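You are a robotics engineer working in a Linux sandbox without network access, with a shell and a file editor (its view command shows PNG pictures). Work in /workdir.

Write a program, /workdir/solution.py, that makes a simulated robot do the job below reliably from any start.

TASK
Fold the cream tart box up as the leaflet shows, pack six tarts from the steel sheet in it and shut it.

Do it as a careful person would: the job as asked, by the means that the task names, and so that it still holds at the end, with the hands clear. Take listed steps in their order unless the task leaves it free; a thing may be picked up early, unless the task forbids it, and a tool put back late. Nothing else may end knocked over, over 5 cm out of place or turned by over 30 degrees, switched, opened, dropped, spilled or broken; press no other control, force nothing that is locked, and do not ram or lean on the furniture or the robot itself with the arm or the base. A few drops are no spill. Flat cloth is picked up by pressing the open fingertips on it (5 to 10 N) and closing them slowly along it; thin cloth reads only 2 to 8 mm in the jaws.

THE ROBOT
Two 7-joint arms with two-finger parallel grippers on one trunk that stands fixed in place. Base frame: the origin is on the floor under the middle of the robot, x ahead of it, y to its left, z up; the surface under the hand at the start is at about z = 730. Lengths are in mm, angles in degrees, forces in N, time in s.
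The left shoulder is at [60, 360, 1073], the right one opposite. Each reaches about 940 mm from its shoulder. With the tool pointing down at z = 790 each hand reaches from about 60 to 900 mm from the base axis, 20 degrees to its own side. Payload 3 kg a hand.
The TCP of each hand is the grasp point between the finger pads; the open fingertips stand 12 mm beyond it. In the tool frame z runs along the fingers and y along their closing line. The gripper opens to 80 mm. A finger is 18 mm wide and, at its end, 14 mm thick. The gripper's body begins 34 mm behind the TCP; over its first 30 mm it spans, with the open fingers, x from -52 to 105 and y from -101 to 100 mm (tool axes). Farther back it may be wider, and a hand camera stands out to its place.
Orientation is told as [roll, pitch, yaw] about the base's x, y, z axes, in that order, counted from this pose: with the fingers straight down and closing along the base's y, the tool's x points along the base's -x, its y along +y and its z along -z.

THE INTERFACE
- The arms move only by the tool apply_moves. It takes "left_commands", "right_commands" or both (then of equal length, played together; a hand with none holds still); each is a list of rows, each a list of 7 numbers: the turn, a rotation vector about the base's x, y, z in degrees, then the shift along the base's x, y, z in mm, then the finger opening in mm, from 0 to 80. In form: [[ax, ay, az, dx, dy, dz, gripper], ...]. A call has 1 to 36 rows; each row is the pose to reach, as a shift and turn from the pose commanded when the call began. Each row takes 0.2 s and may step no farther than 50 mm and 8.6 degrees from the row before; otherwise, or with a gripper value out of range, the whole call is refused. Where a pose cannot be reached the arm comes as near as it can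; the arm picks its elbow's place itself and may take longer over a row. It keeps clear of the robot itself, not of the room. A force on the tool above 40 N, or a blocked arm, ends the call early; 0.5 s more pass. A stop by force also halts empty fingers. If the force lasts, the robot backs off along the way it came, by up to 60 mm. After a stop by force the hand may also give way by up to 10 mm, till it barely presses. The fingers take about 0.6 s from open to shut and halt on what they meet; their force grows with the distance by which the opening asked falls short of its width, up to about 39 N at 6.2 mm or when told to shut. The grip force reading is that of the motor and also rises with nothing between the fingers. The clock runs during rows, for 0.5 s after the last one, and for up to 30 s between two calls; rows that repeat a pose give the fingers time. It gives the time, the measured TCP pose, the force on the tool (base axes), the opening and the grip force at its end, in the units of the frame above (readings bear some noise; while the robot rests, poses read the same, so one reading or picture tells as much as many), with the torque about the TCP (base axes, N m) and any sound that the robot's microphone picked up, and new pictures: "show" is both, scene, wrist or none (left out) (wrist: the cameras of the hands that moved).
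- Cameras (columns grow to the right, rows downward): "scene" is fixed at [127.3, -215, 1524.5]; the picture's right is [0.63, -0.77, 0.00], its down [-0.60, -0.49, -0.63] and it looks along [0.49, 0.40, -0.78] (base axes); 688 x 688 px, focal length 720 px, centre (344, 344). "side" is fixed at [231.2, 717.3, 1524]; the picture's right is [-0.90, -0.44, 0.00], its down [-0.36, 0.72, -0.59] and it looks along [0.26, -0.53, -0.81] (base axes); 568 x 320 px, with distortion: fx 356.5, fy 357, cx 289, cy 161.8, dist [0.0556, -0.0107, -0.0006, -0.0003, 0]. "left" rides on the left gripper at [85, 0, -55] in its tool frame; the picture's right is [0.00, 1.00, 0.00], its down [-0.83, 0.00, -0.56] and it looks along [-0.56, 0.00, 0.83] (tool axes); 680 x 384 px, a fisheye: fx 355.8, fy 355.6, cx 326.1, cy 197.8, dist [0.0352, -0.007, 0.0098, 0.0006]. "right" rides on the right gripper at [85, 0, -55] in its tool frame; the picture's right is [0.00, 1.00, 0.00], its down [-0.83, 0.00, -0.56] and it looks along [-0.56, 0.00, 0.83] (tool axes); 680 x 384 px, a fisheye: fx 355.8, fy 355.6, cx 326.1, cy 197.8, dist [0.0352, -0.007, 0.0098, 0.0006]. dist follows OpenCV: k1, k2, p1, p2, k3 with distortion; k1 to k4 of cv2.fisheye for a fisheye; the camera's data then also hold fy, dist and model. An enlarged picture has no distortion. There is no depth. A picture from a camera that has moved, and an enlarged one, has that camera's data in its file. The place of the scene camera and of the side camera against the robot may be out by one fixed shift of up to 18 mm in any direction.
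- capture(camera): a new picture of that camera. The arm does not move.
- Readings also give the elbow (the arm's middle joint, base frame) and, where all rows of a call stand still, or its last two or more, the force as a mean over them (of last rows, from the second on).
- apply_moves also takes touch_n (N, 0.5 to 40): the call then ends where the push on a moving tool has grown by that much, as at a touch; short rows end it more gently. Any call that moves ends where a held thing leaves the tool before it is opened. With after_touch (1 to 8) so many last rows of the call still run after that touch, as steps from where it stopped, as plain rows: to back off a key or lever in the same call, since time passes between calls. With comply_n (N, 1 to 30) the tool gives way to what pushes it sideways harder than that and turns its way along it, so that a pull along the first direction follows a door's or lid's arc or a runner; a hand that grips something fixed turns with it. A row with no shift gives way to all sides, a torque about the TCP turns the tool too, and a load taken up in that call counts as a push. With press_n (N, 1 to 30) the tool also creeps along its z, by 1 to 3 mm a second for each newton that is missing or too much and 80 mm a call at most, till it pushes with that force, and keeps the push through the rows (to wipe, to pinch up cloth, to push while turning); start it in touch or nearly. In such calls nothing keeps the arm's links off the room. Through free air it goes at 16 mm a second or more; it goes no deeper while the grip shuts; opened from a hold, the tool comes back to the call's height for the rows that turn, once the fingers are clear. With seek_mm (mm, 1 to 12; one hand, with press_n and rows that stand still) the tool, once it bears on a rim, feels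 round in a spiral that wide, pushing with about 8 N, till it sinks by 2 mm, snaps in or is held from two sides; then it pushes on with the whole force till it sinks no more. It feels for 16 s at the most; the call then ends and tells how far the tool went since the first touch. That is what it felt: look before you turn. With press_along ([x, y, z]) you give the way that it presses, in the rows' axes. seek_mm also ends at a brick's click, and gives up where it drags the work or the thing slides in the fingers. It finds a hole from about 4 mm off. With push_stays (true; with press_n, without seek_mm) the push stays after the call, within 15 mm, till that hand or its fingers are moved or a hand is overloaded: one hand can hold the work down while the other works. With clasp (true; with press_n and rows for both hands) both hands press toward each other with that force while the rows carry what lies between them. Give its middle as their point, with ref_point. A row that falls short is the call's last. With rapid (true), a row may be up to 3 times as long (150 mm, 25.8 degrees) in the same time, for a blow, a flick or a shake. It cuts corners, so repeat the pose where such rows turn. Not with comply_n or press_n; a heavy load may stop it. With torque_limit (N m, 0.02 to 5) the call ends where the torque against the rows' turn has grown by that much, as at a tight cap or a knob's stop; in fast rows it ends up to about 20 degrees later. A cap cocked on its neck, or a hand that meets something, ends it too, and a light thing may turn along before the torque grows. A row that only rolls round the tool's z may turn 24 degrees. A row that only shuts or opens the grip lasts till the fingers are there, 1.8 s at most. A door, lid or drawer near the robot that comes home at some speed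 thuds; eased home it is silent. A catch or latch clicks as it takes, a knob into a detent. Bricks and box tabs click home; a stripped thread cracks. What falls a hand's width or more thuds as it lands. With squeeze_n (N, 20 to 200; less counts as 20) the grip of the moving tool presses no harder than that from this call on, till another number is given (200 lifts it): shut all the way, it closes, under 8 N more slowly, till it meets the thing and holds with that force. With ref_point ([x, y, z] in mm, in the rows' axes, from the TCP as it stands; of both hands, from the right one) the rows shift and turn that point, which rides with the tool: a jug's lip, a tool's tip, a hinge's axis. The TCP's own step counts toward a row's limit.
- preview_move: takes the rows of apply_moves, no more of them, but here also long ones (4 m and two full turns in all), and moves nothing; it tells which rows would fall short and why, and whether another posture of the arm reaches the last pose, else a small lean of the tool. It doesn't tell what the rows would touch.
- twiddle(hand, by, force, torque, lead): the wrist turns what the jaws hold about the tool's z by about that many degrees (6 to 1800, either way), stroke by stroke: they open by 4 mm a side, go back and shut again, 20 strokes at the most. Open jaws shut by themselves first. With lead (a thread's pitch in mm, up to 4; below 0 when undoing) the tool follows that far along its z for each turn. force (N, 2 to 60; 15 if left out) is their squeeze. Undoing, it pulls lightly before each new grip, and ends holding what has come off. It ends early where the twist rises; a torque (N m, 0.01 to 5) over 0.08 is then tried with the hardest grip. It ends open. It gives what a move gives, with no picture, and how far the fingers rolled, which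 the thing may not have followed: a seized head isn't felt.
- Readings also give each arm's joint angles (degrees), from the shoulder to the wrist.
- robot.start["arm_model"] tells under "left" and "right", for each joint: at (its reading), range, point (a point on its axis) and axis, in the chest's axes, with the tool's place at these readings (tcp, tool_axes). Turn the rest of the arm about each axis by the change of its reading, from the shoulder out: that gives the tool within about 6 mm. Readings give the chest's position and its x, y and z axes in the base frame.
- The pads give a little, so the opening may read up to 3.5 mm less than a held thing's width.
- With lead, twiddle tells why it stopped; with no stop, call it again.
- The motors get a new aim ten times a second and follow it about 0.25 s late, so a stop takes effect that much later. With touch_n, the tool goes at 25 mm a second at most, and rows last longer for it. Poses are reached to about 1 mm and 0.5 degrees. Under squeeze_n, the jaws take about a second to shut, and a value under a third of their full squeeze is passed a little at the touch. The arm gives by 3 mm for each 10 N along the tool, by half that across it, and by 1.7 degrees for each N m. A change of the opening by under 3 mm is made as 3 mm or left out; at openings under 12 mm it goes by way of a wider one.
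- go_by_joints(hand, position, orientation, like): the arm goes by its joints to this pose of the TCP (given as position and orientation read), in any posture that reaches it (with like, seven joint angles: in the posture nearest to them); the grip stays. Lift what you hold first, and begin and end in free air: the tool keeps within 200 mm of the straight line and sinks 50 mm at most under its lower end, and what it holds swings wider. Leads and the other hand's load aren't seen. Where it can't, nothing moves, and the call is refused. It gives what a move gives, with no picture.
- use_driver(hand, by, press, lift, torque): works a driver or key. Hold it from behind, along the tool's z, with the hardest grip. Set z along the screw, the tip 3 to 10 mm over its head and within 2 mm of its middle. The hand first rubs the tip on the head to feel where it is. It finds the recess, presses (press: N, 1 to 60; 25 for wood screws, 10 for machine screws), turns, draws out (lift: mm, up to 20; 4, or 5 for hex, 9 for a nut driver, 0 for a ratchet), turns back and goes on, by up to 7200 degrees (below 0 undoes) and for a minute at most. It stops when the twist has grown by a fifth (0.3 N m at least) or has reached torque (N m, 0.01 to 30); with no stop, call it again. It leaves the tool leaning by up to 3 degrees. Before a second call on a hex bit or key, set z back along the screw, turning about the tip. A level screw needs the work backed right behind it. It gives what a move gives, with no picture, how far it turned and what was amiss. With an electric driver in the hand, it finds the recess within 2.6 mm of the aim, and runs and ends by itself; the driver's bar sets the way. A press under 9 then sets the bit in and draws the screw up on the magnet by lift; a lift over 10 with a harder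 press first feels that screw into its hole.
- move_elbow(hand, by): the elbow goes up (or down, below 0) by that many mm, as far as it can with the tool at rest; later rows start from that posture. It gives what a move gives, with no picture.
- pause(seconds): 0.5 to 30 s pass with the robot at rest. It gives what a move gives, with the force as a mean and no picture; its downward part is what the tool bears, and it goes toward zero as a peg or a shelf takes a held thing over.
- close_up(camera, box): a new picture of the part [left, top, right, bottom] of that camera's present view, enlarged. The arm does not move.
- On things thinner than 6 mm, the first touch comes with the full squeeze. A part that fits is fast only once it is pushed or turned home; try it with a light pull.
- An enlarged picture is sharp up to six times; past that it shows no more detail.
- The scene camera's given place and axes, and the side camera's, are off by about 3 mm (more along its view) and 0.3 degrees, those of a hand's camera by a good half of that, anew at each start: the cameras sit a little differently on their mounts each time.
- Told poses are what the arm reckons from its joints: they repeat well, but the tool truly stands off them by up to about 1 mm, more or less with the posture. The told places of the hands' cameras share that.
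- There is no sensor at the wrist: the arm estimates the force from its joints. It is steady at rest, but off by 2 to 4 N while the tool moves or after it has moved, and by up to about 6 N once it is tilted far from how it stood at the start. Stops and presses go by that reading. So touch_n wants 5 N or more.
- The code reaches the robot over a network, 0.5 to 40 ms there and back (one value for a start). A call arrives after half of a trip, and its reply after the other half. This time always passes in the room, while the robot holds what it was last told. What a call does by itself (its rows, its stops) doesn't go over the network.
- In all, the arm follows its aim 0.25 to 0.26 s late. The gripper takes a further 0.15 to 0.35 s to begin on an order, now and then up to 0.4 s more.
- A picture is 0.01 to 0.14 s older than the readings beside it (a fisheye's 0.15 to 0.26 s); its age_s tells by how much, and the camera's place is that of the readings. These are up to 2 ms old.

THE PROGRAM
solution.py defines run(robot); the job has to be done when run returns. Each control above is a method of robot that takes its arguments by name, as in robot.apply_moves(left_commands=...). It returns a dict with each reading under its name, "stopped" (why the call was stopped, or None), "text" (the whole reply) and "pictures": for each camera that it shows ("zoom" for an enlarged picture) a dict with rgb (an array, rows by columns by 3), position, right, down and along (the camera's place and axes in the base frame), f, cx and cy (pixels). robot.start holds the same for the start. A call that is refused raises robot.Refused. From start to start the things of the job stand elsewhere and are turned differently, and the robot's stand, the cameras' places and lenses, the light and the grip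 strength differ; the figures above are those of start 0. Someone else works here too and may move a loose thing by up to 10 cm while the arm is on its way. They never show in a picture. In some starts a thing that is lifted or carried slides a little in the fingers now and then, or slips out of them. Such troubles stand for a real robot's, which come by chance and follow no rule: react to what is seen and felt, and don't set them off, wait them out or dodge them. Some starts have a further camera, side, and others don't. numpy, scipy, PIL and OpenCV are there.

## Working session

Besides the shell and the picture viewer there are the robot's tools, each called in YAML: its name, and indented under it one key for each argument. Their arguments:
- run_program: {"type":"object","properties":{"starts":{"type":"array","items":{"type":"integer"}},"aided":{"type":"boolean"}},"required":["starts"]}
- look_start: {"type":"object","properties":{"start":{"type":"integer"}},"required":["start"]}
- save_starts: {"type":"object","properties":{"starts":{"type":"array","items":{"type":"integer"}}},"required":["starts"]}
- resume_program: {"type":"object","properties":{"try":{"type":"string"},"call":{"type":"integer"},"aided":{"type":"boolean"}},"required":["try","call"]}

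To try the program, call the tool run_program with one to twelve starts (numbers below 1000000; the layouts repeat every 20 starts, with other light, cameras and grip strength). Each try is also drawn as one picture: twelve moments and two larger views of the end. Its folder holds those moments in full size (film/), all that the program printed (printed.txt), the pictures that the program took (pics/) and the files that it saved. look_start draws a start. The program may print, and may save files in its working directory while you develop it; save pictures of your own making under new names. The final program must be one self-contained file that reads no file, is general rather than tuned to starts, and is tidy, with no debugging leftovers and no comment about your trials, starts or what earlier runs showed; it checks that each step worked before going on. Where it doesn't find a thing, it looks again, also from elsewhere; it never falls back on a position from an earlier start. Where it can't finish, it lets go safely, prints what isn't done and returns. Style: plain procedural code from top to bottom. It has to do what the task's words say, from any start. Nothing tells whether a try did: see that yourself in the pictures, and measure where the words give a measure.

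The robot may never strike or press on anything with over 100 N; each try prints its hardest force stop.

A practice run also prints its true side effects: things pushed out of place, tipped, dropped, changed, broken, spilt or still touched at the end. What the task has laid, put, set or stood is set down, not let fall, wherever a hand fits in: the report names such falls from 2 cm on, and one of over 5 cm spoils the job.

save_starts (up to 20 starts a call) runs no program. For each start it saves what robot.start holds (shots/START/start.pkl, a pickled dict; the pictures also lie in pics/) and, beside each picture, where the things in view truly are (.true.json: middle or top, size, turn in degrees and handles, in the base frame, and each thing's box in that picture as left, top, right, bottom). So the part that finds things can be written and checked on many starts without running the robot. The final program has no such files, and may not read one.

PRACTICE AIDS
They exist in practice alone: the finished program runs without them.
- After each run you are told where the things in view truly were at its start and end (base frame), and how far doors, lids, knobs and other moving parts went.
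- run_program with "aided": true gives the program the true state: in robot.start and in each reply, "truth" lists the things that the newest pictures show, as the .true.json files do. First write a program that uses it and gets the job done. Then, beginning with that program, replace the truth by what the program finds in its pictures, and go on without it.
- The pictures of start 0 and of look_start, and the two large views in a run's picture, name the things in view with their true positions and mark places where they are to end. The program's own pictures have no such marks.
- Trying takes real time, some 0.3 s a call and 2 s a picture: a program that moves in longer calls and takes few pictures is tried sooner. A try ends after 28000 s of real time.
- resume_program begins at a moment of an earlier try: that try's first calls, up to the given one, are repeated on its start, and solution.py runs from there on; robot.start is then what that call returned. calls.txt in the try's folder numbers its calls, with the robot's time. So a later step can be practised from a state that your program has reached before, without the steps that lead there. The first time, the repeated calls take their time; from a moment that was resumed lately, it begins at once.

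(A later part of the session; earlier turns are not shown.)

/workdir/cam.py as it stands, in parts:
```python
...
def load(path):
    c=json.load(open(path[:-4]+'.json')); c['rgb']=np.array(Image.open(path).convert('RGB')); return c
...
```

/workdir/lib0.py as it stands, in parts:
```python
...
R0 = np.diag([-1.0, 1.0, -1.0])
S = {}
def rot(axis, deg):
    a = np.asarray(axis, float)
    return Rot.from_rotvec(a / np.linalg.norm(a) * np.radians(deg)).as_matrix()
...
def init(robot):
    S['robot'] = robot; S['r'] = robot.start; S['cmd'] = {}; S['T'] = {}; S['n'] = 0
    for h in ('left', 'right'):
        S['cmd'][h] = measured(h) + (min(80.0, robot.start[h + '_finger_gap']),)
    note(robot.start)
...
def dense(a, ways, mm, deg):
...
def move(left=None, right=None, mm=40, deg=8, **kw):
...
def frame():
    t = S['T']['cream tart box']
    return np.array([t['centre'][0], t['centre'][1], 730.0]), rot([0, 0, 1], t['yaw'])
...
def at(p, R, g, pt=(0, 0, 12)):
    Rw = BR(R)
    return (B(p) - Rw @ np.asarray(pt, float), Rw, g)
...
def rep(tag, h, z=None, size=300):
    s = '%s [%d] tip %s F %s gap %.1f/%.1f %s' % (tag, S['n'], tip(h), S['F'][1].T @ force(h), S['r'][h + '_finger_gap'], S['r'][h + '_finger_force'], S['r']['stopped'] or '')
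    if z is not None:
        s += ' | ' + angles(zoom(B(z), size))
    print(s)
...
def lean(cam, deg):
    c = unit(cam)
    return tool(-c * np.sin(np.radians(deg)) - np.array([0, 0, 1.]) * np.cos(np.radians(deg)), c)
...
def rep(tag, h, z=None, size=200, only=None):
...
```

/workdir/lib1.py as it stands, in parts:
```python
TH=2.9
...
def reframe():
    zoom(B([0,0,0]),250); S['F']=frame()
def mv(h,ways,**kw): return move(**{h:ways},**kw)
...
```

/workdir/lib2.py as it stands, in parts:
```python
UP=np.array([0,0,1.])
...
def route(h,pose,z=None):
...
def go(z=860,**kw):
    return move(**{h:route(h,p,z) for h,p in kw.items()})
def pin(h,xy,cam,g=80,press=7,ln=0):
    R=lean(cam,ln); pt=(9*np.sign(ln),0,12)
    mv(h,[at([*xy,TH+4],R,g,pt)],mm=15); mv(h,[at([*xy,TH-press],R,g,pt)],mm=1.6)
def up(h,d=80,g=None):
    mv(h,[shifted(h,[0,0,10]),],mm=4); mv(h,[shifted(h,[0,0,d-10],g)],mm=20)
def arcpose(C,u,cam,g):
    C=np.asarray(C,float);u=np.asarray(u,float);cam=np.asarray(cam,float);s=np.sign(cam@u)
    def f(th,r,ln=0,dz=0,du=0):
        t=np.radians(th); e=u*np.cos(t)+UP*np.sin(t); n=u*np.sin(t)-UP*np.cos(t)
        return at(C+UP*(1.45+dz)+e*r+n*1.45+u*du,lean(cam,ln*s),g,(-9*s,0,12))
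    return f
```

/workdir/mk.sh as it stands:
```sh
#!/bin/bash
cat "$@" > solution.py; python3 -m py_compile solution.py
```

run_program:
  starts: [6]
  aided: true

```text
start 6: the program crashed; ended at 7 s after 4 calls; force stops 0; side effects: none; picture: runs/029_start6/film.png
truly, at the start (base frame, mm): cream tart box middle [495.0, 252.0, 731.0], turned 2.0 degrees; tart middle [569.0, -103.0, 744.0], turned -48.0 degrees; cream tart box inside top [495.0, 253.0, 733.0], turned 2.0 degrees; tart middle [506.0, -19.0, 744.0], turned 27.0 degrees; tart middle [579.0, -29.0, 744.0], turned -23.0 degrees; tart middle [651.0, -39.0, 744.0], turned -73.0 degrees; tart middle [496.0, -93.0, 744.0], turned 2.0 degrees; tart middle [641.0, -113.0, 744.0], turned -98.0 degrees; steel sheet middle [574.0, -66.0, 734.0], turned 82.0 degrees; cream tart box right back ear middle [605.0, 354.0, 731.0], turned to 0.0 degrees (shut 90.0, open 0.0); cream tart box back wall middle [491.0, 351.0, 731.0], turned to -0.0 degrees (shut 90.0, open 0.0); cream tart box right lid wing middle [592.0, 451.0, 731.0], turned to 0.0 degrees (shut 90.0, open 0.0); basket middle [555.0, -325.0, 748.0], turned -90.0 degrees; cream tart box right side middle [609.0, 256.0, 731.0], turned to 0.0 degrees (shut 90.0, open 0.0); cream tart box lid middle [488.0, 445.0, 731.0], turned to 0.0 degrees (shut 90.0, open 0.0); leaflet middle [848.0, 227.0, 863.0], turned -92.0 degrees
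truly, at the end (base frame, mm): cream tart box middle [495.0, 252.0, 731.0], turned 2.0 degrees; tart middle [569.0, -103.0, 744.0], turned -48.0 degrees; cream tart box inside top [495.0, 253.0, 733.0], turned 2.0 degrees; tart middle [506.0, -19.0, 744.0], turned 27.0 degrees; tart middle [579.0, -29.0, 744.0], turned -23.0 degrees; tart middle [651.0, -39.0, 744.0], turned -73.0 degrees; tart middle [496.0, -93.0, 744.0], turned 2.0 degrees; tart middle [641.0, -113.0, 744.0], turned -98.0 degrees; cream tart box right back ear middle [605.0, 354.0, 731.0], turned to 0.0 degrees (shut 90.0, open 0.0); cream tart box right side middle [609.0, 256.0, 731.0], turned to 0.0 degrees (shut 90.0, open 0.0); cream tart box front wall middle [498.0, 152.0, 731.0], turned to -0.0 degrees (shut 90.0, open 0.0); cream tart box wall top middle [499.0, 126.0, 731.0], turned to -0.0 degrees (shut 90.0, open 0.0); cream tart box left side middle [380.0, 247.0, 731.0], turned to 0.0 degrees (shut 90.0, open 0.0); cream tart box left front ear middle [384.0, 146.0, 731.0], turned to -0.0 degrees (shut 90.0, open 0.0); cream tart box back wall middle [491.0, 351.0, 731.0], turned to -0.0 degrees (shut 90.0, open 0.0); cream tart box inner wall middle [500.0, 101.0, 731.0], turned to 0.0 degrees (shut 90.0, open 0.0)
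truly, parts that move: cream tart box right back ear turns from 90 (shut) to 0 (open) degrees: 0 at the start, 0 to 0 on the way, 0 at the end; cream tart box back wall turns from 90 (shut) to 0 (open) degrees: -0 at the start, -0 to -0 on the way, -0 at the end; cream tart box right lid wing turns from 90 (shut) to 0 (open) degrees: 0 at the start, 0 to 0 on the way, 0 at the end; cream tart box right side turns from 90 (shut) to 0 (open) degrees: 0 at the start, 0 to 0 on the way, 0 at the end; cream tart box lid turns from 90 (shut) to 0 (open) degrees: 0 at the start, 0 to 0 on the way, 0 at the end; cream tart box front wall turns from 90 (shut) to 0 (open) degrees: -0 at the start, -0 to -0 on the way, -0 at the end; cream tart box wall top turns from 90 (shut) to 0 (open) degrees: -0 at the start, -0 to -0 on the way, -0 at the end; cream tart box left side turns from 90 (shut) to 0 (open) degrees: 0 at the start, 0 to 0 on the way, 0 at the end
RESYNC left [-31.5  49.9  47.6] None
RESYNC right [  7.2 -32.2  62.9] None
RESYNC right [  7.6 -32.4 124. ] None
RESYNC right [  3.1 -13.3  55. ] None
Traceback (most recent call last):
  File "solution.py", line 196, in run
    pin(P,(-30*s,0),[-s,0,0]); rep('pin',P)
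    ~~~^^^^^^^^^^^^^^^^^^^^^^
  File "solution.py", line 182, in pin
    mv(h,[at([*xy,TH+4],R,g,pt)],mm=15); mv(h,[at([*xy,TH-press],R,g,pt)],mm=1.6)
                                         ~~^^^^^^^^^^^^^^^^^^^^^^^^^^^^^^^^^^^^^^
  File "solution.py", line 135, in mv
    def mv(h,ways,**kw): return move(**{h:ways},**kw)
                                ~~~~^^^^^^^^^^^^^^^^^
  File "solution.py", line 42, in move
    r = S['r'] = S['robot'].apply_moves(**args, **kw); S['n'] += 1
                 ~~~~~~~~~~~~~~~~~~~~~~^^^^^^^^^^^^^^
Refused: row 1 steps farther than a row can; nothing moved
```

```bash
cd /workdir; cat runs/029_start6/calls.txt | cut -c1-600; ls runs/029_start6 runs/029_start6/film
```

```text
1 4.8 s apply_moves
2 5.5 s apply_moves
3 6.7 s apply_moves
runs/029_start6:
calls.txt
film
film.png
pics
printed.txt
solution.py

runs/029_start6/film:
00_0s.png
01_0s.png
02_0s.png
03_6s.png
04_6s.png
05_6s.png
06_6s.png
07_6s.png
08_6s.png
09_7s.png
10_7s.png
11_7s.png
```

View /workdir/runs/029_start6/film.png

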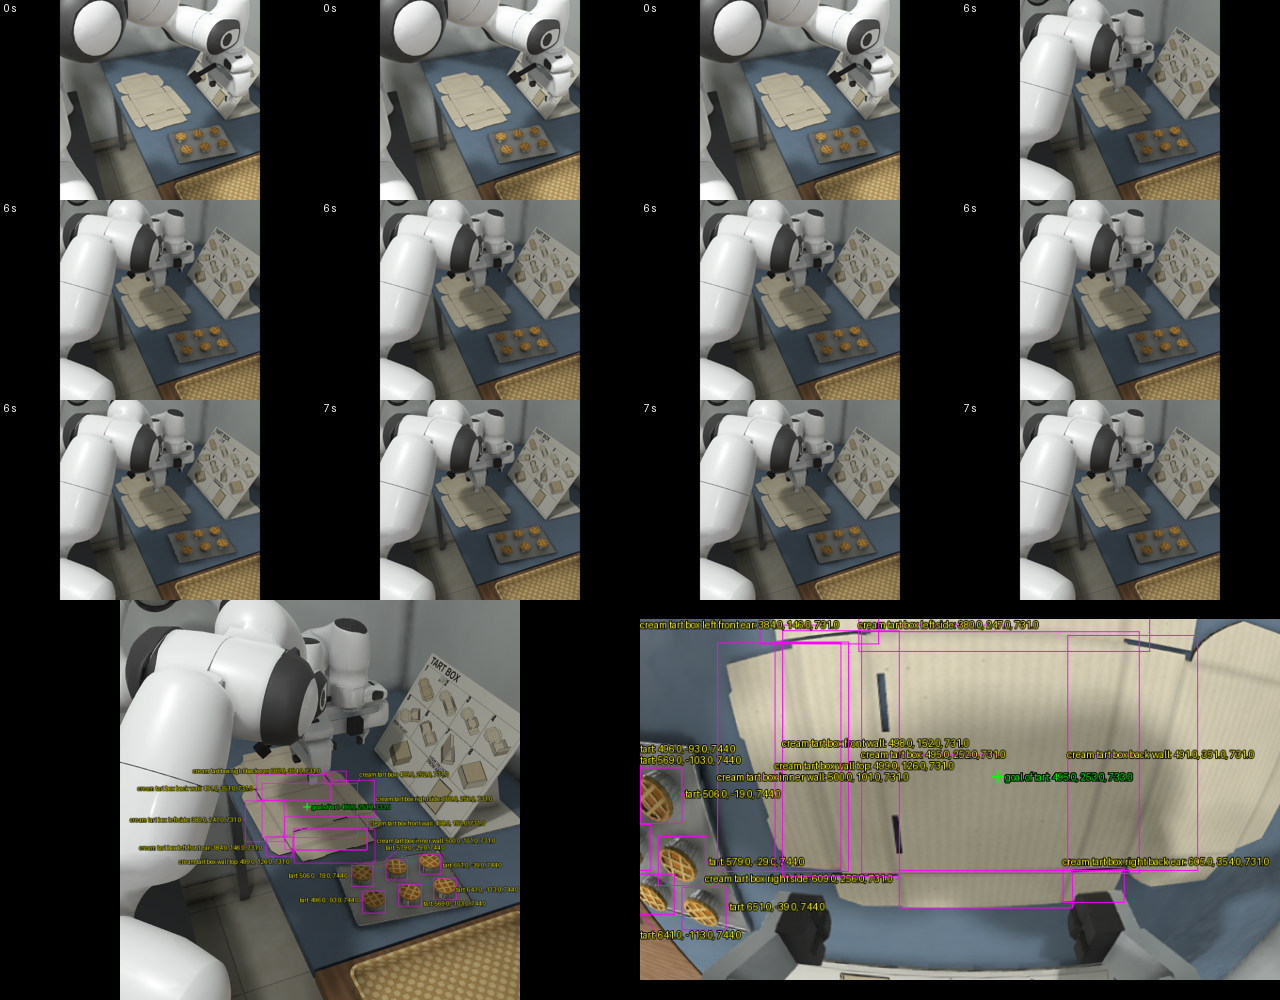

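```bash
cd /workdir; cat >> lib2.py <<'EOF'
def preview(**W):
    P={h:dense(S['cmd'][h],w,400,60) for h,w in W.items()}
    n=max(len(v) for v in P.values()); args={}
    for h in P:
        P[h]+=[P[h][-1]]*(n-len(P[h])); p0,r0,_=S['cmd'][h]
        args[h+'_commands']=[[float(x) for x in np.r_[np.degrees(Rot.from_matrix(R@r0.T).as_rotvec()),p-p0,g]] for p,R,g in P[h]]
    return S['robot'].preview_move(**args)
EOF
cat > e14.py <<'EOF'
def run(robot):
    init(robot); S['F']=frame()
    move(right=[(np.array([420,-150,900.]),R0,80)])
    move(left=[(np.array([480,400,900.]),R0,80)])
    for cy in (252,):
      for px in (-30,-60):
        S['F']=(np.array([495,cy,730.]),np.eye(3))
        u=[1,0,0]; f=arcpose([91.5,0,0],u,u,60)
        r=preview(right=route('right',at([px,0,0],lean([-1,0,0],0),80),860),left=route('left',f(0,50),860))
        print(cy,px,r)
    go(left=f(0,50,0,30))
    print(S['r']['text'])
    go(right=at([-30,0,30],lean([-1,0,0],0),80))
    print(S['r']['text'])
EOF
./mk.sh lib0.py lib1.py lib2.py e14.py
```

```text
(no output)
```

run_program:
  starts: [6]
  aided: true

```text
start 6: the program ran to its end; ended at 12 s after 6 calls; force stops 0; side effects: none; picture: runs/030_start6/film.png
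truly, at the start (base frame, mm): cream tart box middle [495.0, 252.0, 731.0], turned 2.0 degrees; tart middle [569.0, -103.0, 744.0], turned -48.0 degrees; cream tart box inside top [495.0, 253.0, 733.0], turned 2.0 degrees; tart middle [506.0, -19.0, 744.0], turned 27.0 degrees; tart middle [579.0, -29.0, 744.0], turned -23.0 degrees; tart middle [651.0, -39.0, 744.0], turned -73.0 degrees; tart middle [496.0, -93.0, 744.0], turned 2.0 degrees; tart middle [641.0, -113.0, 744.0], turned -98.0 degrees; steel sheet middle [574.0, -66.0, 734.0], turned 82.0 degrees; cream tart box right back ear middle [605.0, 354.0, 731.0], turned to 0.0 degrees (shut 90.0, open 0.0); cream tart box back wall middle [491.0, 351.0, 731.0], turned to -0.0 degrees (shut 90.0, open 0.0); cream tart box right lid wing middle [592.0, 451.0, 731.0], turned to 0.0 degrees (shut 90.0, open 0.0); basket middle [555.0, -325.0, 748.0], turned -90.0 degrees; cream tart box right side middle [609.0, 256.0, 731.0], turned to 0.0 degrees (shut 90.0, open 0.0); cream tart box lid middle [488.0, 445.0, 731.0], turned to 0.0 degrees (shut 90.0, open 0.0); leaflet middle [848.0, 227.0, 863.0], turned -92.0 degrees
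truly, at the end (base frame, mm): cream tart box middle [495.0, 252.0, 731.0], turned 2.0 degrees; tart middle [569.0, -103.0, 744.0], turned -48.0 degrees; cream tart box inside top [495.0, 253.0, 733.0], turned 2.0 degrees; tart middle [506.0, -19.0, 744.0], turned 27.0 degrees; tart middle [579.0, -29.0, 744.0], turned -23.0 degrees; tart middle [651.0, -39.0, 744.0], turned -73.0 degrees; tart middle [496.0, -93.0, 744.0], turned 2.0 degrees; tart middle [641.0, -113.0, 744.0], turned -98.0 degrees; cream tart box right side middle [609.0, 256.0, 731.0], turned to 0.0 degrees (shut 90.0, open 0.0); cream tart box right front ear middle [612.0, 154.0, 731.0], turned to -0.0 degrees (shut 90.0, open 0.0); cream tart box right back ear middle [605.0, 354.0, 731.0], turned to 0.0 degrees (shut 90.0, open 0.0); cream tart box front wall middle [498.0, 152.0, 731.0], turned to -0.0 degrees (shut 90.0, open 0.0); cream tart box wall top middle [499.0, 126.0, 731.0], turned to -0.0 degrees (shut 90.0, open 0.0); cream tart box inner wall middle [500.0, 101.0, 731.0], turned to 0.0 degrees (shut 90.0, open 0.0); cream tart box left front ear middle [384.0, 146.0, 731.0], turned to -0.0 degrees (shut 90.0, open 0.0); cream tart box left side middle [380.0, 247.0, 731.0], turned to 0.0 degrees (shut 90.0, open 0.0)
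truly, parts that move: cream tart box right back ear turns from 90 (shut) to 0 (open) degrees: 0 at the start, 0 to 0 on the way, 0 at the end; cream tart box back wall turns from 90 (shut) to 0 (open) degrees: -0 at the start, -0 to -0 on the way, -0 at the end; cream tart box right lid wing turns from 90 (shut) to 0 (open) degrees: 0 at the start, 0 to 0 on the way, 0 at the end; cream tart box right side turns from 90 (shut) to 0 (open) degrees: 0 at the start, 0 to 0 on the way, 0 at the end; cream tart box lid turns from 90 (shut) to 0 (open) degrees: 0 at the start, 0 to 0 on the way, 0 at the end; cream tart box inner wall turns from 90 (shut) to 0 (open) degrees: 0 at the start, 0 to 0 on the way, 0 at the end; cream tart box wall top turns from 90 (shut) to 0 (open) degrees: -0 at the start, -0 to -0 on the way, -0 at the end; cream tart box left front ear turns from 90 (shut) to 0 (open) degrees: -0 at the start, -0 to -0 on the way, -0 at the end
 451.0, 731.0], 'handles': [[603.0, 462.0, 731.0]], 'moves': 'turns', 'axis': [0.04, -1.0, 0.0], 'pivot': [575.0, 448.0, 731.0], 'now': 0.0, 'shut_open': [90.0, 0.0]}, {'name': 'cream tart box right back ear', 'centre': [605.0, 354.0, 731.0], 'handles': [[600.0, 373.0, 731.0]], 'moves': 'turns', 'axis': [1.0, 0.04, 0.0], 'pivot': [607.0, 329.0, 731.0], 'now': 0.0, 'shut_open': [90.0, 0.0]}, {'name': 'cream tart box lid flap', 'centre': [485.0, 534.0, 731.0], 'handles': [[484.0, 545.0, 731.0]], 'moves': 'turns', 'axis': [1.0, 0.04, 0.0], 'pivot': [485.0, 516.0, 731.0], 'now': 0.0, 'shut_open': [90.0, 0.0]}, {'name': 'steel sheet', 'centre': [574.0, -66.0, 734.0], 'size': [165.0, 235.0, 8.0], 'yaw': 82.0, 'tilt': 0, 'foot_top_z': [730.0, 738.0]}], 'pictures': {}}
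time: 9.5
left_position: [645.8, 251.8, 772.4]
left_orientation: [-0.1, 0.1, 179.9]
left_contact_force: [-0.3, 0.4, 1.0]
left_ft_torque: [0.04, -0.03, 0.12]
left_finger_gap: 59.8
left_finger_force: 0.0
left_joint angles: [-8.1, 38.2, 17.7, 114.7, -22.2, 30.2, -154.7]
left_elbow: [317.9, 371.1, 1273.0]
right_position: [419.9, -150.0, 900.2]
right_orientation: [0.0, 0.0, 0.1]
right_contact_force: [-0.2, 0.4, -1.1]
right_ft_torque: [-0.07, -0.02, -0.08]
right_finger_gap: 80.1
right_finger_force: 0.1
right_joint angles: [21.6, -4.0, 8.9, 153.0, 1.2, 31.0, 29.3]
right_elbow: [110.1, -326.0, 1394.0]
left joints allow a turn about the tool's z of: [70.0, -320.0]
chest position: [0.0, -0.2, 1073.1]
chest axes: [[1.0, 0.0, 0.0001], [0.0, 1.0, 0.0001], [-0.0001, -0.0001, 1.0]]
RESYNC right [-11.5 -99.1  97.5] None
time: 12.0
left_position: [645.2, 252.0, 772.2]
left_orientation: [-0.1, 0.1, 179.9]
left_contact_force: [0.5, 0.6, -0.5]
left_ft_torque: [0.02, 0.03, 0.1]
left_finger_gap: 59.8
left_finger_force: 0.1
left_joint angles: [-8.1, 38.2, 17.6, 114.9, -22.3, 30.1, -154.6]
left_elbow: [317.9, 371.1, 1273.0]
right_position: [453.5, 152.9, 869.5]
right_orientation: [-0.1, 0.0, 0.1]
right_contact_force: [0.7, 0.8, -0.1]
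right_ft_torque: [-0.01, -0.07, -0.17]
right_finger_gap: 80.1
right_finger_force: 0.1
right_joint angles: [39.6, 32.4, 14.0, 105.0, -10.8, 44.0, 59.2]
right_elbow: [230.0, -194.0, 1297.0]
right hand out of reach, approached as far as the arm can: row 9 (row 9: the arm would meet the other arm; short by 26.0 mm and 0.0 degrees)
right joints allow a turn about the tool's z of: [0.0, -10.0]
chest position: [0.2, -0.1, 1073.1]
chest axes: [[1.0, 0.0001, 0.0], [-0.0001, 1.0, 0.0], [0.0, 0.0, 1.0]]
```

```bash
cd /workdir; head -c 1500 runs/030_start6/printed.txt; echo; python3 -c "
import pickle;s=pickle.load(open('shots/6/start.pkl','rb'));print(s['arm_model']);print(s.keys())"
```

```text
252 -30 {'stopped': None, 'text': 'left hand would fall short: row 3, 4 (row 3: joint 1, 7 at its end (1 is at the shoulder); short by 21.0 mm and 82.0 degrees; another posture of the arm reaches the last pose)', 'left hand would fall short': 'row 3, 4 (row 3: joint 1, 7 at its end (1 is at the shoulder); short by 21.0 mm and 82.0 degrees; another posture of the arm reaches the last pose)', 'truth': [{'name': 'cream tart box', 'centre': [495.0, 252.0, 731.0], 'size': [183.0, 153.0, 3.0], 'yaw': 2.0, 'tilt': 0, 'foot_top_z': [730.0, 733.0]}, {'name': 'tart', 'centre': [569.0, -103.0, 744.0], 'size': [42.0, 42.0, 20.0], 'yaw': -48.0, 'tilt': 0, 'foot_top_z': [734.0, 754.0]}, {'name': 'cream tart box inside', 'top': [495.0, 253.0, 733.0], 'size': [156.0, 116.0], 'yaw': 2.0}, {'name': 'tart', 'centre': [506.0, -19.0, 744.0], 'size': [42.0, 42.0, 20.0], 'yaw': 27.0, 'tilt': 0, 'foot_top_z': [734.0, 754.0]}, {'name': 'tart', 'centre': [579.0, -29.0, 744.0], 'size': [42.0, 42.0, 20.0], 'yaw': -23.0, 'tilt': 0, 'foot_top_z': [734.0, 754.0]}, {'name': 'tart', 'centre': [651.0, -39.0, 744.0], 'size':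 [42.0, 42.0, 20.0], 'yaw': -73.0, 'tilt': 0, 'foot_top_z': [734.0, 754.0]}, {'name': 'tart', 'centre': [496.0, -93.0, 744.0], 'size': [42.0, 42.0, 20.0], 'yaw': 2.0, 'tilt': 0, 'foot_top_z': [734.0, 754.0]}, {'name': 'tart', 'centre': [641.0, -113.0, 744.0], 'size': [42.0, 42.0, 20.0], 'yaw': -98.0, 'tilt': 0, 'foot_top_z': [734.0, 754.0]}, {'name': 'cream tart box lid', 'centre': [488.0, 
{'left': {'at': [0.6, -4.17, -0.23, 123.94, 0.02, 60.23, 0.46], 'range': [[-164.0, 164.0], [-99.0, 99.0], [-164.0, 164.0], [6.0, 174.0], [-164.0, 164.0], [-33.0, 179.0], [-209.0, 119.0]], 'point': [[60.0, 360.0, 0.0], [60.0, 360.0, 0.0], [37.0, 360.2, 315.2], [119.3, 359.7, 321.2], [493.6, 357.3, 202.1], [493.6, 357.3, 202.1], [581.6, 356.7, 95.1]], 'axis': [[0.0, 0.0, -1.0], [0.0104, 0.9999, 0.0], [0.0727, -0.0008, -0.9974], [0.0064, 1.0, -0.0003], [-0.868, 0.0057, 0.4965], [0.0062, 1.0, -0.0006], [0.0, 0.0006, 1.0]], 'slides': [False, False, False, False, False, False, False], 'tcp': [581.6, 356.6, -4.9], 'tool_axes': [[-1.0, -0.0019, 0.0], [-0.0019, 1.0, -0.0006], [0.0, -0.0006, -1.0]]}, 'right': {'at': [17.97, 0.67, 4.23, 121.87, -0.07, 57.49, 22.18], 'range': [[-164.0, 164.0], [-99.0, 99.0], [-164.0, 164.0], [6.0, 174.0], [-164.0, 164.0], [-33.0, 179.0], [-209.0, 119.0]], 'point': [[60.0, -360.0, 0.0], [60.0, -360.0, 0.0], [63.5, -358.9, 316.0], [139.9, -327.7, 315.0], [480.7, -188.5, 178.0], [480.7, -188.5, 178.0], [562.1, -155.3, 71.0]], 'axis': [[0.0, 0.0, 1.0], [-0.3085, 0.9512, 0.0], [0.0111, 0.0036, 0.9999], [-0.3778, 0.9259, 0.0009], [0.7804, 0.3189, -0.5378], [-0.3784, 0.9256, -0.0002], [-0.0003, -0.0003, -1.0]], 'slides': [False, False, False, False, False, False, False], 'tcp': [562.1, -155.3, -29.0], 'tool_axes': [[-1.0, -0.001, 0.0003], [-0.001, 1.0, -0.0003], [-0.0003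, -0.0003, -1.0]]}}
dict_keys(['stopped', 'text', 'time', 'left_position', 'left_orientation', 'left_contact_force', 'left_ft_torque', 'left_finger_gap', 'left_finger_force', 'left_joint angles', 'left_elbow', 'right_position', 'right_orientation', 'right_contact_force', 'right_ft_torque', 'right_finger_gap', 'right_finger_force', 'right_joint angles', 'right_elbow', 'chest position', 'chest axes', 'pictures', 'arm_model'])
```

```bash
cd /workdir; cat > kin.py <<'EOF'
import numpy as np, pickle
from scipy.spatial.transform import Rotation as Rot
np.set_printoptions(precision=1, suppress=True, linewidth=200)
AM=pickle.load(open('/workdir/shots/6/start.pkl','rb'))['arm_model']
def fk(h,q):
    m=AM[h]; P=np.array(m['point']+[m['tcp']],float); A=np.array(m['axis'],float); T=np.array(m['tool_axes'],float).T
    for i in range(7):
        R=Rot.from_rotvec(A[i]/np.linalg.norm(A[i])*np.radians(q[i]-m['at'][i])).as_matrix()
        P[i+1:]=(P[i+1:]-P[i])@R.T+P[i]; A[i+1:]=A[i+1:]@R.T; T=R@T
    return P+[0,0,1073],A,T
def segd(a,b,c,d):
    t=np.linspace(0,1,41)[:,None]; X=a+(b-a)*t; Y=c+(d-c)*t
    D=np.linalg.norm(X[:,None]-Y[None],axis=2); i,j=np.unravel_index(D.argmin(),D.shape); return round(D.min()),i/40,j/40
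def segs(h,q):
    P,A,T=fk(h,q); z=T[:,2]; tcp=P[7]; fl=tcp-z*103; w=P[4]; j7=fl-z*107
    return dict(upper=(P[1],P[3]),fore=(P[3],w),wrist=(w,j7),hand=(j7,tcp))
if __name__=='__main__':
    ql=[-8.1,38.2,17.6,114.9,-22.3,30.1,-154.6]; qr=[39.6,32.4,14.0,105.0,-10.8,44.0,59.2]
    print(fk('left',ql)[0]); print(fk('right',qr)[0])
    L=segs('left',ql);R=segs('right',qr)
    for a in L:
        for b in R: print(a,b,segd(*L[a],*R[b]))
EOF
python3 kin.py
python3 - <<'EOF'
import json,glob,numpy as np
for s in range(20):
    T={}
    for f in glob.glob(f'/workdir/shots/{s}/pics/*.true.json'):
        for t in json.load(open(f))['things']: T[t['name']]=t
    o=''
    for n in ('cream tart box','steel sheet','leaflet'):
        t=T.get(n); o+=' | '+(str([int(x) for x in t['centre'][:2]])+' %d'%t['yaw']+(str(t['size']) if n=='leaflet' else '') if t else '-')
    print(s,o)
EOF
```

```text
[[  60.   360.  1073. ]
 [  60.   360.  1073. ]
 [ 253.5  387.5 1321.4]
 [ 318.2  371.5 1272.7]
 [ 565.4  289.8  978.6]
 [ 565.4  289.8  978.6]
 [ 645.   252.4  871.6]
 [ 645.   252.7  771.6]]
[[  60.  -360.  1073. ]
 [  60.  -360.  1073. ]
 [ 190.5 -252.1 1339.8]
 [ 229.8 -193.6 1296.9]
 [ 408.8   77.6 1076.3]
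 [ 408.8   77.6 1076.3]
 [ 453.7  153.1  969.2]
 [ 453.6  152.9  869.2]]
upper upper (568, np.float64(0.775), np.float64(1.0))
upper fore (360, np.float64(0.825), np.float64(1.0))
upper wrist (321, np.float64(0.95), np.float64(1.0))
upper hand (321, np.float64(0.95), np.float64(0.0))
fore upper (571, np.float64(0.1), np.float64(1.0))
fore fore (251, np.float64(0.675), np.float64(1.0))
fore wrist (166, np.float64(0.7), np.float64(1.0))
fore hand (165, np.float64(0.75), np.float64(0.125))
wrist upper (669, np.float64(0.0), np.float64(1.0))
wrist fore (281, np.float64(0.0), np.float64(1.0))
wrist wrist (203, np.float64(0.0), np.float64(1.0))
wrist hand (177, np.float64(0.0), np.float64(0.475))
hand upper (686, np.float64(0.0), np.float64(1.0))
hand fore (308, np.float64(0.0), np.float64(1.0))
hand wrist (236, np.float64(0.0), np.float64(1.0))
hand hand (215, np.float64(0.0), np.float64(0.475))
0  | [540, 284] -22 | [554, -16] -86 | -
1  | [488, 308] 43 | - | [765, 374] -91[420.0, 193.0, 265.0]
2  | [468, 257] -9 | - | -
3  | [471, 222] -12 | [398, -71] 93 | [774, 266] -81[420.0, 193.0, 265.0]
4  | [412, 183] 9 | [545, -149] 77 | [738, 290] -89[420.0, 193.0, 265.0]
5  | [411, 174] -2 | [475, -119] 81 | [703, 292] -96[420.0, 193.0, 265.0]
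6  | [495, 252] 2 | [574, -66] 82 | [848, 227] -92[420.0, 193.0, 265.0]
7  | [440, 117] 17 | [445, -155] -78 | -
8  | [452, 268] 6 | [443, -71] -96 | -
9  | [487, 224] 27 | - | [766, 275] -95[420.0, 193.0, 265.0]
10  | [468, 238] 32 | [468, -64] 108 | -
11  | [600, 180] 7 | [561, -102] -88 | -
12  | [513, 264] -26 | - | -
13  | [538, 154] 34 | - | [817, 35] -89[420.0, 193.0, 265.0]
14  | [545, 260] -30 | [636, -47] -106 | -
15  | [402, 233] -4 | - | [726, 234] -95[420.0, 193.0, 265.0]
16  | [480, 106] 11 | - | -
17  | [511, 65] 25 | - | -
18  | [543, 277] 11 | [609, -75] -14 | -
19  | [542, 249] 26 | - | -
```

```bash
cd /workdir; cat >> kin.py <<'EOF'
EOF
cat > k2.py <<'EOF'
from kin import *
from scipy.optimize import least_squares
R0=np.diag([-1.,1,-1])
def rz(d): return Rot.from_euler('z',d,degrees=True).as_matrix()
def ik(h,p,R,q3,yaw):
    rg=np.array(AM[h]['range'],float); sg=-1 if h=='left' else 1
    az=np.degrees(np.arctan2(p[1]-(360 if h=='left' else -360),p[0]-60))
    q0=np.array([sg*az,25,q3,120,0,40,sg*(az-yaw)]); q0=np.clip(q0,rg[:,0]+1,rg[:,1]-1)
    def res(q):
        P,A,T=fk(h,q); return np.r_[P[7]-p,300*Rot.from_matrix(T@R.T).as_rotvec(),3*(q[2]-q3)]
    r=least_squares(res,q0,bounds=(rg[:,0],rg[:,1])); return r.x,np.linalg.norm(r.fun[:6])
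def clear(ql,qr):
    L=segs('left',ql);R=segs('right',qr)
    return sorted((segd(*L[a],*R[b])[0],a,b) for a in L for b in R if (a,b)!=('hand','hand'))[:2]
if __name__=='__main__':
  for c in ((495,252),(335,240),(480,280)):
    for yaw in (0,20,40):
        for q3 in (0,-30,-60):
            u=rz(yaw)@[1,0,0]; c3=np.r_[c,742]
            o=''
            for xw,zw in ((146,0),(70,25)):
                ql,el=ik('left',c3+u*xw+[0,0,zw],rz(yaw-180)@R0,q3,yaw-180); qr,er=ik('right',c3-u*35,rz(yaw)@R0,0,yaw)
                o+=' %s e%.0f/%.0f j7 %.0f'%(clear(ql,qr),el,er,ql[6])
            print(c,yaw,q3,fk('left',ql)[0][3],o)
EOF
python3 k2.py
```

```text
(495, 252) 0 0 [ 279.9  312.9 1309.9]  [(77, 'fore', 'hand'), (77, 'fore', 'wrist')] e0/0 j7 -169 [(34, 'fore', 'hand'), (34, 'fore', 'wrist')] e0/0 j7 -168
(495, 252) 0 -30 [ 252.5  215.  1293.5]  [(76, 'fore', 'hand'), (76, 'fore', 'wrist')] e0/0 j7 -197 [(38, 'fore', 'wrist'), (38, 'wrist', 'wrist')] e0/0 j7 -197
(495, 252) 0 -60 [ 200.8  106.8 1223.9]  [(73, 'fore', 'fore'), (81, 'fore', 'wrist')] e8/0 j7 -209 [(63, 'fore', 'wrist'), (64, 'wrist', 'wrist')] e13/0 j7 -209
(495, 252) 20 0 [ 278.4  323.3 1313.1]  [(99, 'fore', 'hand'), (99, 'fore', 'wrist')] e0/0 j7 -154 [(56, 'fore', 'hand'), (56, 'fore', 'wrist')] e0/0 j7 -150
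(495, 252) 20 -30 [ 255.4  224.7 1297. ]  [(69, 'fore', 'hand'), (69, 'fore', 'wrist')] e0/0 j7 -183 [(28, 'fore', 'hand'), (28, 'fore', 'wrist')] e0/0 j7 -180
(495, 252) 20 -60 [ 204.   103.2 1214.4]  [(58, 'fore', 'hand'), (58, 'fore', 'wrist')] e0/0 j7 -198 [(40, 'fore', 'hand'), (40, 'fore', 'wrist')] e0/0 j7 -197
(495, 252) 40 0 [ 273.9  332.4 1318.3]  [(126, 'fore', 'hand'), (126, 'fore', 'wrist')] e0/0 j7 -139 [(80, 'wrist', 'hand'), (80, 'wrist', 'wrist')] e0/0 j7 -133
(495, 252) 40 -30 [ 254.7  233.7 1302.9]  [(82, 'fore', 'hand'), (82, 'fore', 'wrist')] e0/0 j7 -169 [(40, 'fore', 'hand'), (40, 'fore', 'wrist')] e0/0 j7 -163
(495, 252) 40 -60 [ 206.5  108.8 1221.7]  [(50, 'fore', 'hand'), (50, 'fore', 'wrist')] e0/0 j7 -184 [(28, 'fore', 'hand'), (28, 'fore', 'wrist')] e0/0 j7 -181
(335, 240) 0 0 [ 220.6  304.1 1351.9]  [(94, 'fore', 'hand'), (94, 'fore', 'wrist')] e0/0 j7 -164 [(42, 'fore', 'hand'), (42, 'fore', 'wrist')] e0/0 j7 -161
(335, 240) 0 -30 [ 182.1  216.4 1339.7]  [(98, 'fore', 'hand'), (98, 'fore', 'wrist')] e0/0 j7 -207 [(43, 'fore', 'wrist'), (43, 'wrist', 'wrist')] e0/0 j7 -204
(335, 240) 0 -60 [ 113.   136.8 1305.5]  [(91, 'fore', 'fore'), (107, 'fore', 'wrist')] e24/0 j7 -209 [(61, 'fore', 'wrist'), (61, 'wrist', 'wrist')] e16/0 j7 -209
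(335, 240) 20 0 [ 220.3  314.8 1354. ]  [(111, 'fore', 'hand'), (111, 'fore', 'wrist')] e0/0 j7 -150 [(65, 'fore', 'hand'), (65, 'fore', 'wrist')] e0/0 j7 -144
(335, 240) 20 -30 [ 186.9  224.8 1341.9]  [(88, 'fore', 'hand'), (88, 'fore', 'wrist')] e0/0 j7 -196 [(32, 'fore', 'hand'), (32, 'fore', 'wrist')] e0/0 j7 -190
(335, 240) 20 -60 [ 112.8  117.9 1285.9]  [(82, 'fore', 'hand'), (82, 'fore', 'wrist')] e0/0 j7 -206 [(45, 'fore', 'wrist'), (45, 'wrist', 'wrist')] e0/0 j7 -202
(335, 240) 40 0 [ 217.4  324.  1356.9]  [(132, 'fore', 'hand'), (132, 'fore', 'wrist')] e0/0 j7 -136 [(87, 'wrist', 'hand'), (87, 'wrist', 'wrist')] e0/0 j7 -127
(335, 240) 40 -30 [ 188.1  232.  1344.8]  [(86, 'fore', 'hand'), (86, 'fore', 'wrist')] e0/0 j7 -187 [(29, 'fore', 'hand'), (29, 'fore', 'wrist')] e0/0 j7 -176
(335, 240) 40 -60 [ 118.9  125.7 1292.8]  [(67, 'fore', 'hand'), (67, 'fore', 'wrist')] e0/0 j7 -194 [(29, 'fore', 'hand'), (29, 'fore', 'wrist')] e0/0 j7 -186
(480, 280) 0 0 [ 274.3  325.  1317. ]  [(78, 'fore', 'hand'), (78, 'fore', 'wrist')] e0/0 j7 -172 [(32, 'fore', 'hand'), (32, 'fore', 'wrist')] e0/0 j7 -171
(480, 280) 0 -30 [ 251.8  226.8 1301.4]  [(83, 'fore', 'hand'), (83, 'fore', 'wrist')] e0/0 j7 -201 [(42, 'fore', 'wrist'), (42, 'wrist', 'wrist')] e0/0 j7 -201
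(480, 280) 0 -60 [ 206.4  125.1 1246.4]  [(86, 'fore', 'fore'), (95, 'fore', 'wrist')] e20/0 j7 -209 [(70, 'fore', 'wrist'), (71, 'wrist', 'wrist')] e21/0 j7 -209
(480, 280) 20 0 [ 272.8  335.4 1319.6]  [(96, 'fore', 'hand'), (96, 'fore', 'wrist')] e0/0 j7 -157 [(52, 'fore', 'hand'), (52, 'fore', 'wrist')] e0/0 j7 -153
(480, 280) 20 -30 [ 255.   236.7 1304.2]  [(72, 'fore', 'hand'), (72, 'fore', 'wrist')] e0/0 j7 -187 [(29, 'fore', 'hand'), (29, 'fore', 'wrist')] e0/0 j7 -184
(480, 280) 20 -60 [ 208.1  110.8 1223.5]  [(67, 'fore', 'hand'), (67, 'fore', 'wrist')] e0/0 j7 -202 [(46, 'fore', 'hand'), (46, 'fore', 'wrist')] e0/0 j7 -202
(480, 280) 40 0 [ 268.3  344.6 1324.1]  [(121, 'fore', 'hand'), (121, 'fore', 'wrist')] e0/0 j7 -141 [(77, 'fore', 'hand'), (77, 'fore', 'wrist')] e0/0 j7 -136
(480, 280) 40 -30 [ 254.5  246.  1309.3]  [(79, 'fore', 'hand'), (79, 'fore', 'wrist')] e0/0 j7 -174 [(35, 'fore', 'hand'), (35, 'fore', 'wrist')] e0/0 j7 -167
(480, 280) 40 -60 [ 211.7  117.2 1230.3]  [(51, 'fore', 'hand'), (51, 'fore', 'wrist')] e0/0 j7 -189 [(29, 'fore', 'hand'), (29, 'fore', 'wrist')] e0/0 j7 -185
```

```bash
cd /workdir; cat > k3.py <<'EOF'
from k2 import *
for c in ((495,252),):
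    for yaw in (0,30,60,90):
        for q3 in (0,40,75):
            u=rz(yaw)@[1,0,0]; c3=np.r_[c,742]
            o=''
            for xw,zw in ((146,0),(110,25),(70,25)):
                ql,el=ik('left',c3+u*xw+[0,0,zw],rz(yaw-180)@R0,q3,yaw-180); qr,er=ik('right',c3-u*35,rz(yaw)@R0,0,yaw)
                o+=' %s e%.0f/%.0f'%(clear(ql,qr)[0],el,er)
            print('Lfar',yaw,q3,fk('left',ql)[0][3],o)
    for yaw in (0,-30,-60):
        for q3 in (0,40):
            u=rz(yaw)@[1,0,0]; c3=np.r_[c,742]; v=rz(yaw)@[0,1,0]
            o=''
            for xw,zw in ((146,0),(110,25),(70,25)):
                ql,el=ik('left',c3-u*35,rz(yaw)@R0,q3,yaw); qr,er=ik('right',c3+u*xw+[0,0,zw]-v*40,rz(yaw+180)@R0,0,yaw+180)
                o+=' %s e%.0f/%.0f'%(clear(ql,qr)[0],el,er)
            print('Rfar',yaw,q3,o)
EOF
python3 k3.py
```

```text
Lfar 0 0 [ 279.9  312.9 1309.9]  (77, 'fore', 'hand') e0/0 (64, 'fore', 'hand') e0/0 (34, 'fore', 'hand') e0/0
Lfar 0 40 [ 297.   451.8 1278.2]  (123, 'fore', 'hand') e0/0 (105, 'fore', 'hand') e0/0 (81, 'wrist', 'hand') e0/0
Lfar 0 75 [ 270.   610.1 1081.8]  (139, 'fore', 'hand') e0/0 (124, 'fore', 'hand') e0/0 (94, 'wrist', 'hand') e0/0
Lfar 30 0 [ 276.5  328.1 1315.5]  (112, 'fore', 'hand') e0/0 (92, 'fore', 'hand') e0/0 (69, 'fore', 'hand') e0/0
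Lfar 30 40 [ 284.4  467.  1284.9]  (170, 'wrist', 'hand') e0/0 (139, 'wrist', 'hand') e0/0 (104, 'wrist', 'hand') e0/0
Lfar 30 75 [ 243.2  630.3 1081. ]  (178, 'wrist', 'hand') e0/0 (145, 'hand', 'wrist') e0/0 (105, 'hand', 'wrist') e0/0
Lfar 60 0 [ 266.9  339.1 1324.9]  (153, 'fore', 'hand') e0/0 (129, 'wrist', 'hand') e0/0 (99, 'wrist', 'hand') e0/0
Lfar 60 40 [ 267.8  476.2 1296.6]  (181, 'hand', 'wrist') e0/0 (145, 'hand', 'wrist') e0/0 (105, 'hand', 'wrist') e0/0
Lfar 60 75 [ 209.8  650.2 1077.1]  (181, 'hand', 'wrist') e0/0 (145, 'hand', 'wrist') e0/0 (105, 'hand', 'wrist') e0/0
Lfar 90 0 [ 253.9  343.  1335.3]  (180, 'wrist', 'hand') e0/0 (145, 'hand', 'wrist') e0/0 (105, 'hand', 'wrist') e0/0
Lfar 90 40 [ 252.2  476.9 1309.8]  (181, 'hand', 'wrist') e0/0 (145, 'hand', 'wrist') e0/0 (105, 'hand', 'wrist') e0/0
Lfar 90 75 [ 175.8  665.3 1063.6]  (181, 'hand', 'wrist') e2/0 (145, 'hand', 'wrist') e0/0 (105, 'hand', 'wrist') e0/0
Rfar 0 0  (155, 'hand', 'wrist') e0/16 (134, 'hand', 'wrist') e0/0 (108, 'hand', 'wrist') e0/0
Rfar 0 40  (155, 'hand', 'wrist') e0/16 (134, 'hand', 'wrist') e0/0 (108, 'hand', 'wrist') e0/0
Rfar -30 0  (185, 'hand', 'wrist') e0/0 (150, 'wrist', 'hand') e0/0 (112, 'wrist', 'hand') e0/0
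Rfar -30 40  (185, 'hand', 'wrist') e0/0 (150, 'wrist', 'hand') e0/0 (112, 'wrist', 'hand') e0/0
Rfar -60 0  (185, 'hand', 'wrist') e0/0 (150, 'wrist', 'hand') e0/0 (112, 'wrist', 'hand') e0/0
Rfar -60 40  (185, 'hand', 'wrist') e0/0 (150, 'wrist', 'hand') e0/0 (112, 'wrist', 'hand') e0/0
```

```bash
cd /workdir; cat >> lib2.py <<'EOF'
def drag(h,xy,yaw,grip=(0,25),cam=(-1,0,0),press=5):
    R=lean(cam,0)
    go(**{h:at([*grip,60],R,80)}); pin(h,grip,cam,press=press)
    S['F']=(np.array([*xy,730.]),rot(UP,yaw))
    mv(h,[at([*grip,TH-press],R,80)],mm=6,deg=2); rep('drag',h)
    up(h,70); reframe(); print('frame',S['F'][0],S['T']['cream tart box']['yaw'])
EOF
cat > e15.py <<'EOF'
def run(robot):
    init(robot); S['F']=frame()
    move(right=[(np.array([480,-150,900.]),R0,80)])
    drag('left',(490,270),-20)
    for W,P,s,name in (('right','left',1,'right side'),('left','right',-1,'left side')):
        u=[s,0,0]; f=arcpose([91.5*s,-10,0],u,u,60); Z=[90*s,0,0]
        go(**{P:at([-45*s,0,70],lean([-s,0,0],0),80),W:f(0,50,0,70)},z=810)
        pin(P,(-45*s,0),[-s,0,0],press=8); rep('pin',P)
        mv(W,[f(0,50,0,5)],mm=15); mv(W,[f(0,50,0,-0.7)],mm=1.5); rep('down',W)
        mv(W,[f(0,38,0,-0.7)],mm=2); rep('push',W,Z)
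        for ths in ((3,6,10),(15,20),(25,30),(35,40,45)):
            mv(W,[f(t,38) for t in ths],mm=2); rep('th%d'%ths[-1],W,Z)
        mv(W,[f(t,38) for t in (35,25)]+[f(20,52)],mm=3); rep('rel',W,Z)
        t0=S['T'][name]['now']
        mv(W,[f(t0,52,0,-8),f(t0,44,0,-8)],mm=3)
        for ths in ((30,40,50,60),(70,80,90)):
            mv(W,[f(t,44,0,-8) for t in ths],mm=4); rep('th%d'%ths[-1],W,Z)
        for ths in ((100,110,120),(130,140,150),(160,165)):
            mv(W,[f(t,36,min(15,(t-90)/2)) for t in ths],mm=4); rep('th%d'%ths[-1],W,Z)
        mv(W,[f(t,36,min(15,(t-90)/2)) for t in (150,130,110,90)]+[f(90,36,0,0,25),f(90,36,0,50,25)],mm=8)
        up(P); rep('free',W,Z)
        reframe()
EOF
./mk.sh lib0.py lib1.py lib2.py e15.py
```

```text
(no output)
```

run_program:
  starts: [6]
  aided: true

```text
start 6: the program crashed; ended at 23 s after 14 calls; force stops 0; side effects: tart box is still touched; picture: runs/031_start6/film.png
truly, at the start (base frame, mm): cream tart box middle [495.0, 252.0, 731.0], turned 2.0 degrees; tart middle [569.0, -103.0, 744.0], turned -48.0 degrees; cream tart box inside top [495.0, 253.0, 733.0], turned 2.0 degrees; tart middle [506.0, -19.0, 744.0], turned 27.0 degrees; tart middle [579.0, -29.0, 744.0], turned -23.0 degrees; tart middle [651.0, -39.0, 744.0], turned -73.0 degrees; tart middle [496.0, -93.0, 744.0], turned 2.0 degrees; tart middle [641.0, -113.0, 744.0], turned -98.0 degrees; steel sheet middle [574.0, -66.0, 734.0], turned 82.0 degrees; cream tart box right back ear middle [605.0, 354.0, 731.0], turned to 0.0 degrees (shut 90.0, open 0.0); cream tart box back wall middle [491.0, 351.0, 731.0], turned to -0.0 degrees (shut 90.0, open 0.0); cream tart box right lid wing middle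 [592.0, 451.0, 731.0], turned to 0.0 degrees (shut 90.0, open 0.0); basket middle [555.0, -325.0, 748.0], turned -90.0 degrees; cream tart box right side middle [609.0, 256.0, 731.0], turned to 0.0 degrees (shut 90.0, open 0.0); cream tart box lid middle [488.0, 445.0, 731.0], turned to 0.0 degrees (shut 90.0, open 0.0); leaflet middle [848.0, 227.0, 863.0], turned -92.0 degrees
truly, at the end (base frame, mm): cream tart box middle [496.0, 261.0, 731.0], turned -3.0 degrees; tart middle [569.0, -103.0, 744.0], turned -48.0 degrees; cream tart box inside top [496.0, 263.0, 733.0], turned -3.0 degrees; tart middle [506.0, -19.0, 744.0], turned 27.0 degrees; tart middle [579.0, -29.0, 744.0], turned -23.0 degrees; tart middle [651.0, -39.0, 744.0], turned -73.0 degrees; tart middle [496.0, -93.0, 744.0], turned 2.0 degrees; tart middle [641.0, -113.0, 744.0], turned -98.0 degrees; cream tart box left side middle [382.0, 267.0, 731.0], turned to 0.1 degrees (shut 90.0, open 0.0); cream tart box right side middle [610.0, 255.0, 732.0], turned to 0.1 degrees (shut 90.0, open 0.0); cream tart box right front ear middle [604.0, 153.0, 732.0], turned to 0.0 degrees (shut 90.0, open 0.0); cream tart box front wall middle [490.0, 162.0, 732.0], turned to 0.0 degrees (shut 90.0, open 0.0); cream tart box back wall middle [501.0, 360.0, 731.0], turned to 0.1 degrees (shut 90.0, open 0.0); cream tart box left back ear middle [387.0, 365.0, 732.0], turned to 0.1 degrees (shut 90.0, open 0.0); cream tart box left front ear middle [376.0, 165.0, 732.0], turned to 0.0 degrees (shut 90.0, open 0.0); cream tart box wall top middle [489.0, 136.0, 732.0], turned to -0.0 degrees (shut 90.0, open 0.0)
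truly, parts that move: cream tart box right back ear turns from 90 (shut) to 0 (open) degrees: 0 at the start, 0 to 0.1 on the way, 0.1 at the end; cream tart box back wall turns from 90 (shut) to 0 (open) degrees: -0 at the start, -0 to 0.1 on the way, 0.1 at the end; cream tart box right lid wing turns from 90 (shut) to 0 (open) degrees: 0 at the start, 0 to 0 on the way, 0 at the end; cream tart box right side turns from 90 (shut) to 0 (open) degrees: 0 at the start, 0 to 0.1 on the way, 0.1 at the end; cream tart box lid turns from 90 (shut) to 0 (open) degrees: 0 at the start, 0 to 0 on the way, -0 at the end; cream tart box inner wall turns from 90 (shut) to 0 (open) degrees: 0 at the start, 0 to 0 on the way, 0 at the end; cream tart box wall top turns from 90 (shut) to 0 (open) degrees: -0 at the start, -0 to -0 on the way, -0 at the end; cream tart box front wall turns from 90 (shut) to 0 (open) degrees: -0 at the start, -0 to -0 on the way, 0 at the end
drag [5] tip [ 1.9 24.   3.3] F [-0.8 -4.2 15.2] T [0.2 0.1 4.9] gap 79.8/0.1 
frame [495. 261. 730.] -3.0
RESYNC right [-15.3 -36.4   0.2] None
pin [11] tip [-44.9  -0.2   3.5] F [-7.3  2.3 22. ] T [-0.   0.5  1.3] gap 80.1/0.0 
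RESYNC right [-15.9 -34.4  61.2] None
RESYNC right [-11.  -23.2  43.2] None
Traceback (most recent call last):
  File "solution.py", line 212, in run
    mv(W,[f(0,50,0,5)],mm=15); mv(W,[f(0,50,0,-0.7)],mm=1.5); rep('down',W)
                               ~~^^^^^^^^^^^^^^^^^^^^^^^^^^^
  File "solution.py", line 135, in mv
    def mv(h,ways,**kw): return move(**{h:ways},**kw)
                                ~~~~^^^^^^^^^^^^^^^^^
  File "solution.py", line 42, in move
    r = S['r'] = S['robot'].apply_moves(**args, **kw); S['n'] += 1
                 ~~~~~~~~~~~~~~~~~~~~~~^^^^^^^^^^^^^^
Refused: row 1 steps farther than a row can; nothing moved
```

```bash
cd /workdir; cat $(ls -d runs/* | tail -1)/printed.txt | cut -c1-220 | head -20
```

```text
drag [5] tip [ 1.9 24.   3.3] F [-0.8 -4.2 15.2] T [0.2 0.1 4.9] gap 79.8/0.1 
frame [495. 261. 730.] -3.0
RESYNC right [-15.3 -36.4   0.2] None
pin [11] tip [-44.9  -0.2   3.5] F [-7.3  2.3 22. ] T [-0.   0.5  1.3] gap 80.1/0.0 
RESYNC right [-15.9 -34.4  61.2] None
RESYNC right [-11.  -23.2  43.2] None
Traceback (most recent call last):
  File "solution.py", line 212, in run
    mv(W,[f(0,50,0,5)],mm=15); mv(W,[f(0,50,0,-0.7)],mm=1.5); rep('down',W)
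                               ~~^^^^^^^^^^^^^^^^^^^^^^^^^^^
  File "solution.py", line 135, in mv
    def mv(h,ways,**kw): return move(**{h:ways},**kw)
                                ~~~~^^^^^^^^^^^^^^^^^
  File "solution.py", line 42, in move
    r = S['r'] = S['robot'].apply_moves(**args, **kw); S['n'] += 1
                 ~~~~~~~~~~~~~~~~~~~~~~^^^^^^^^^^^^^^
```

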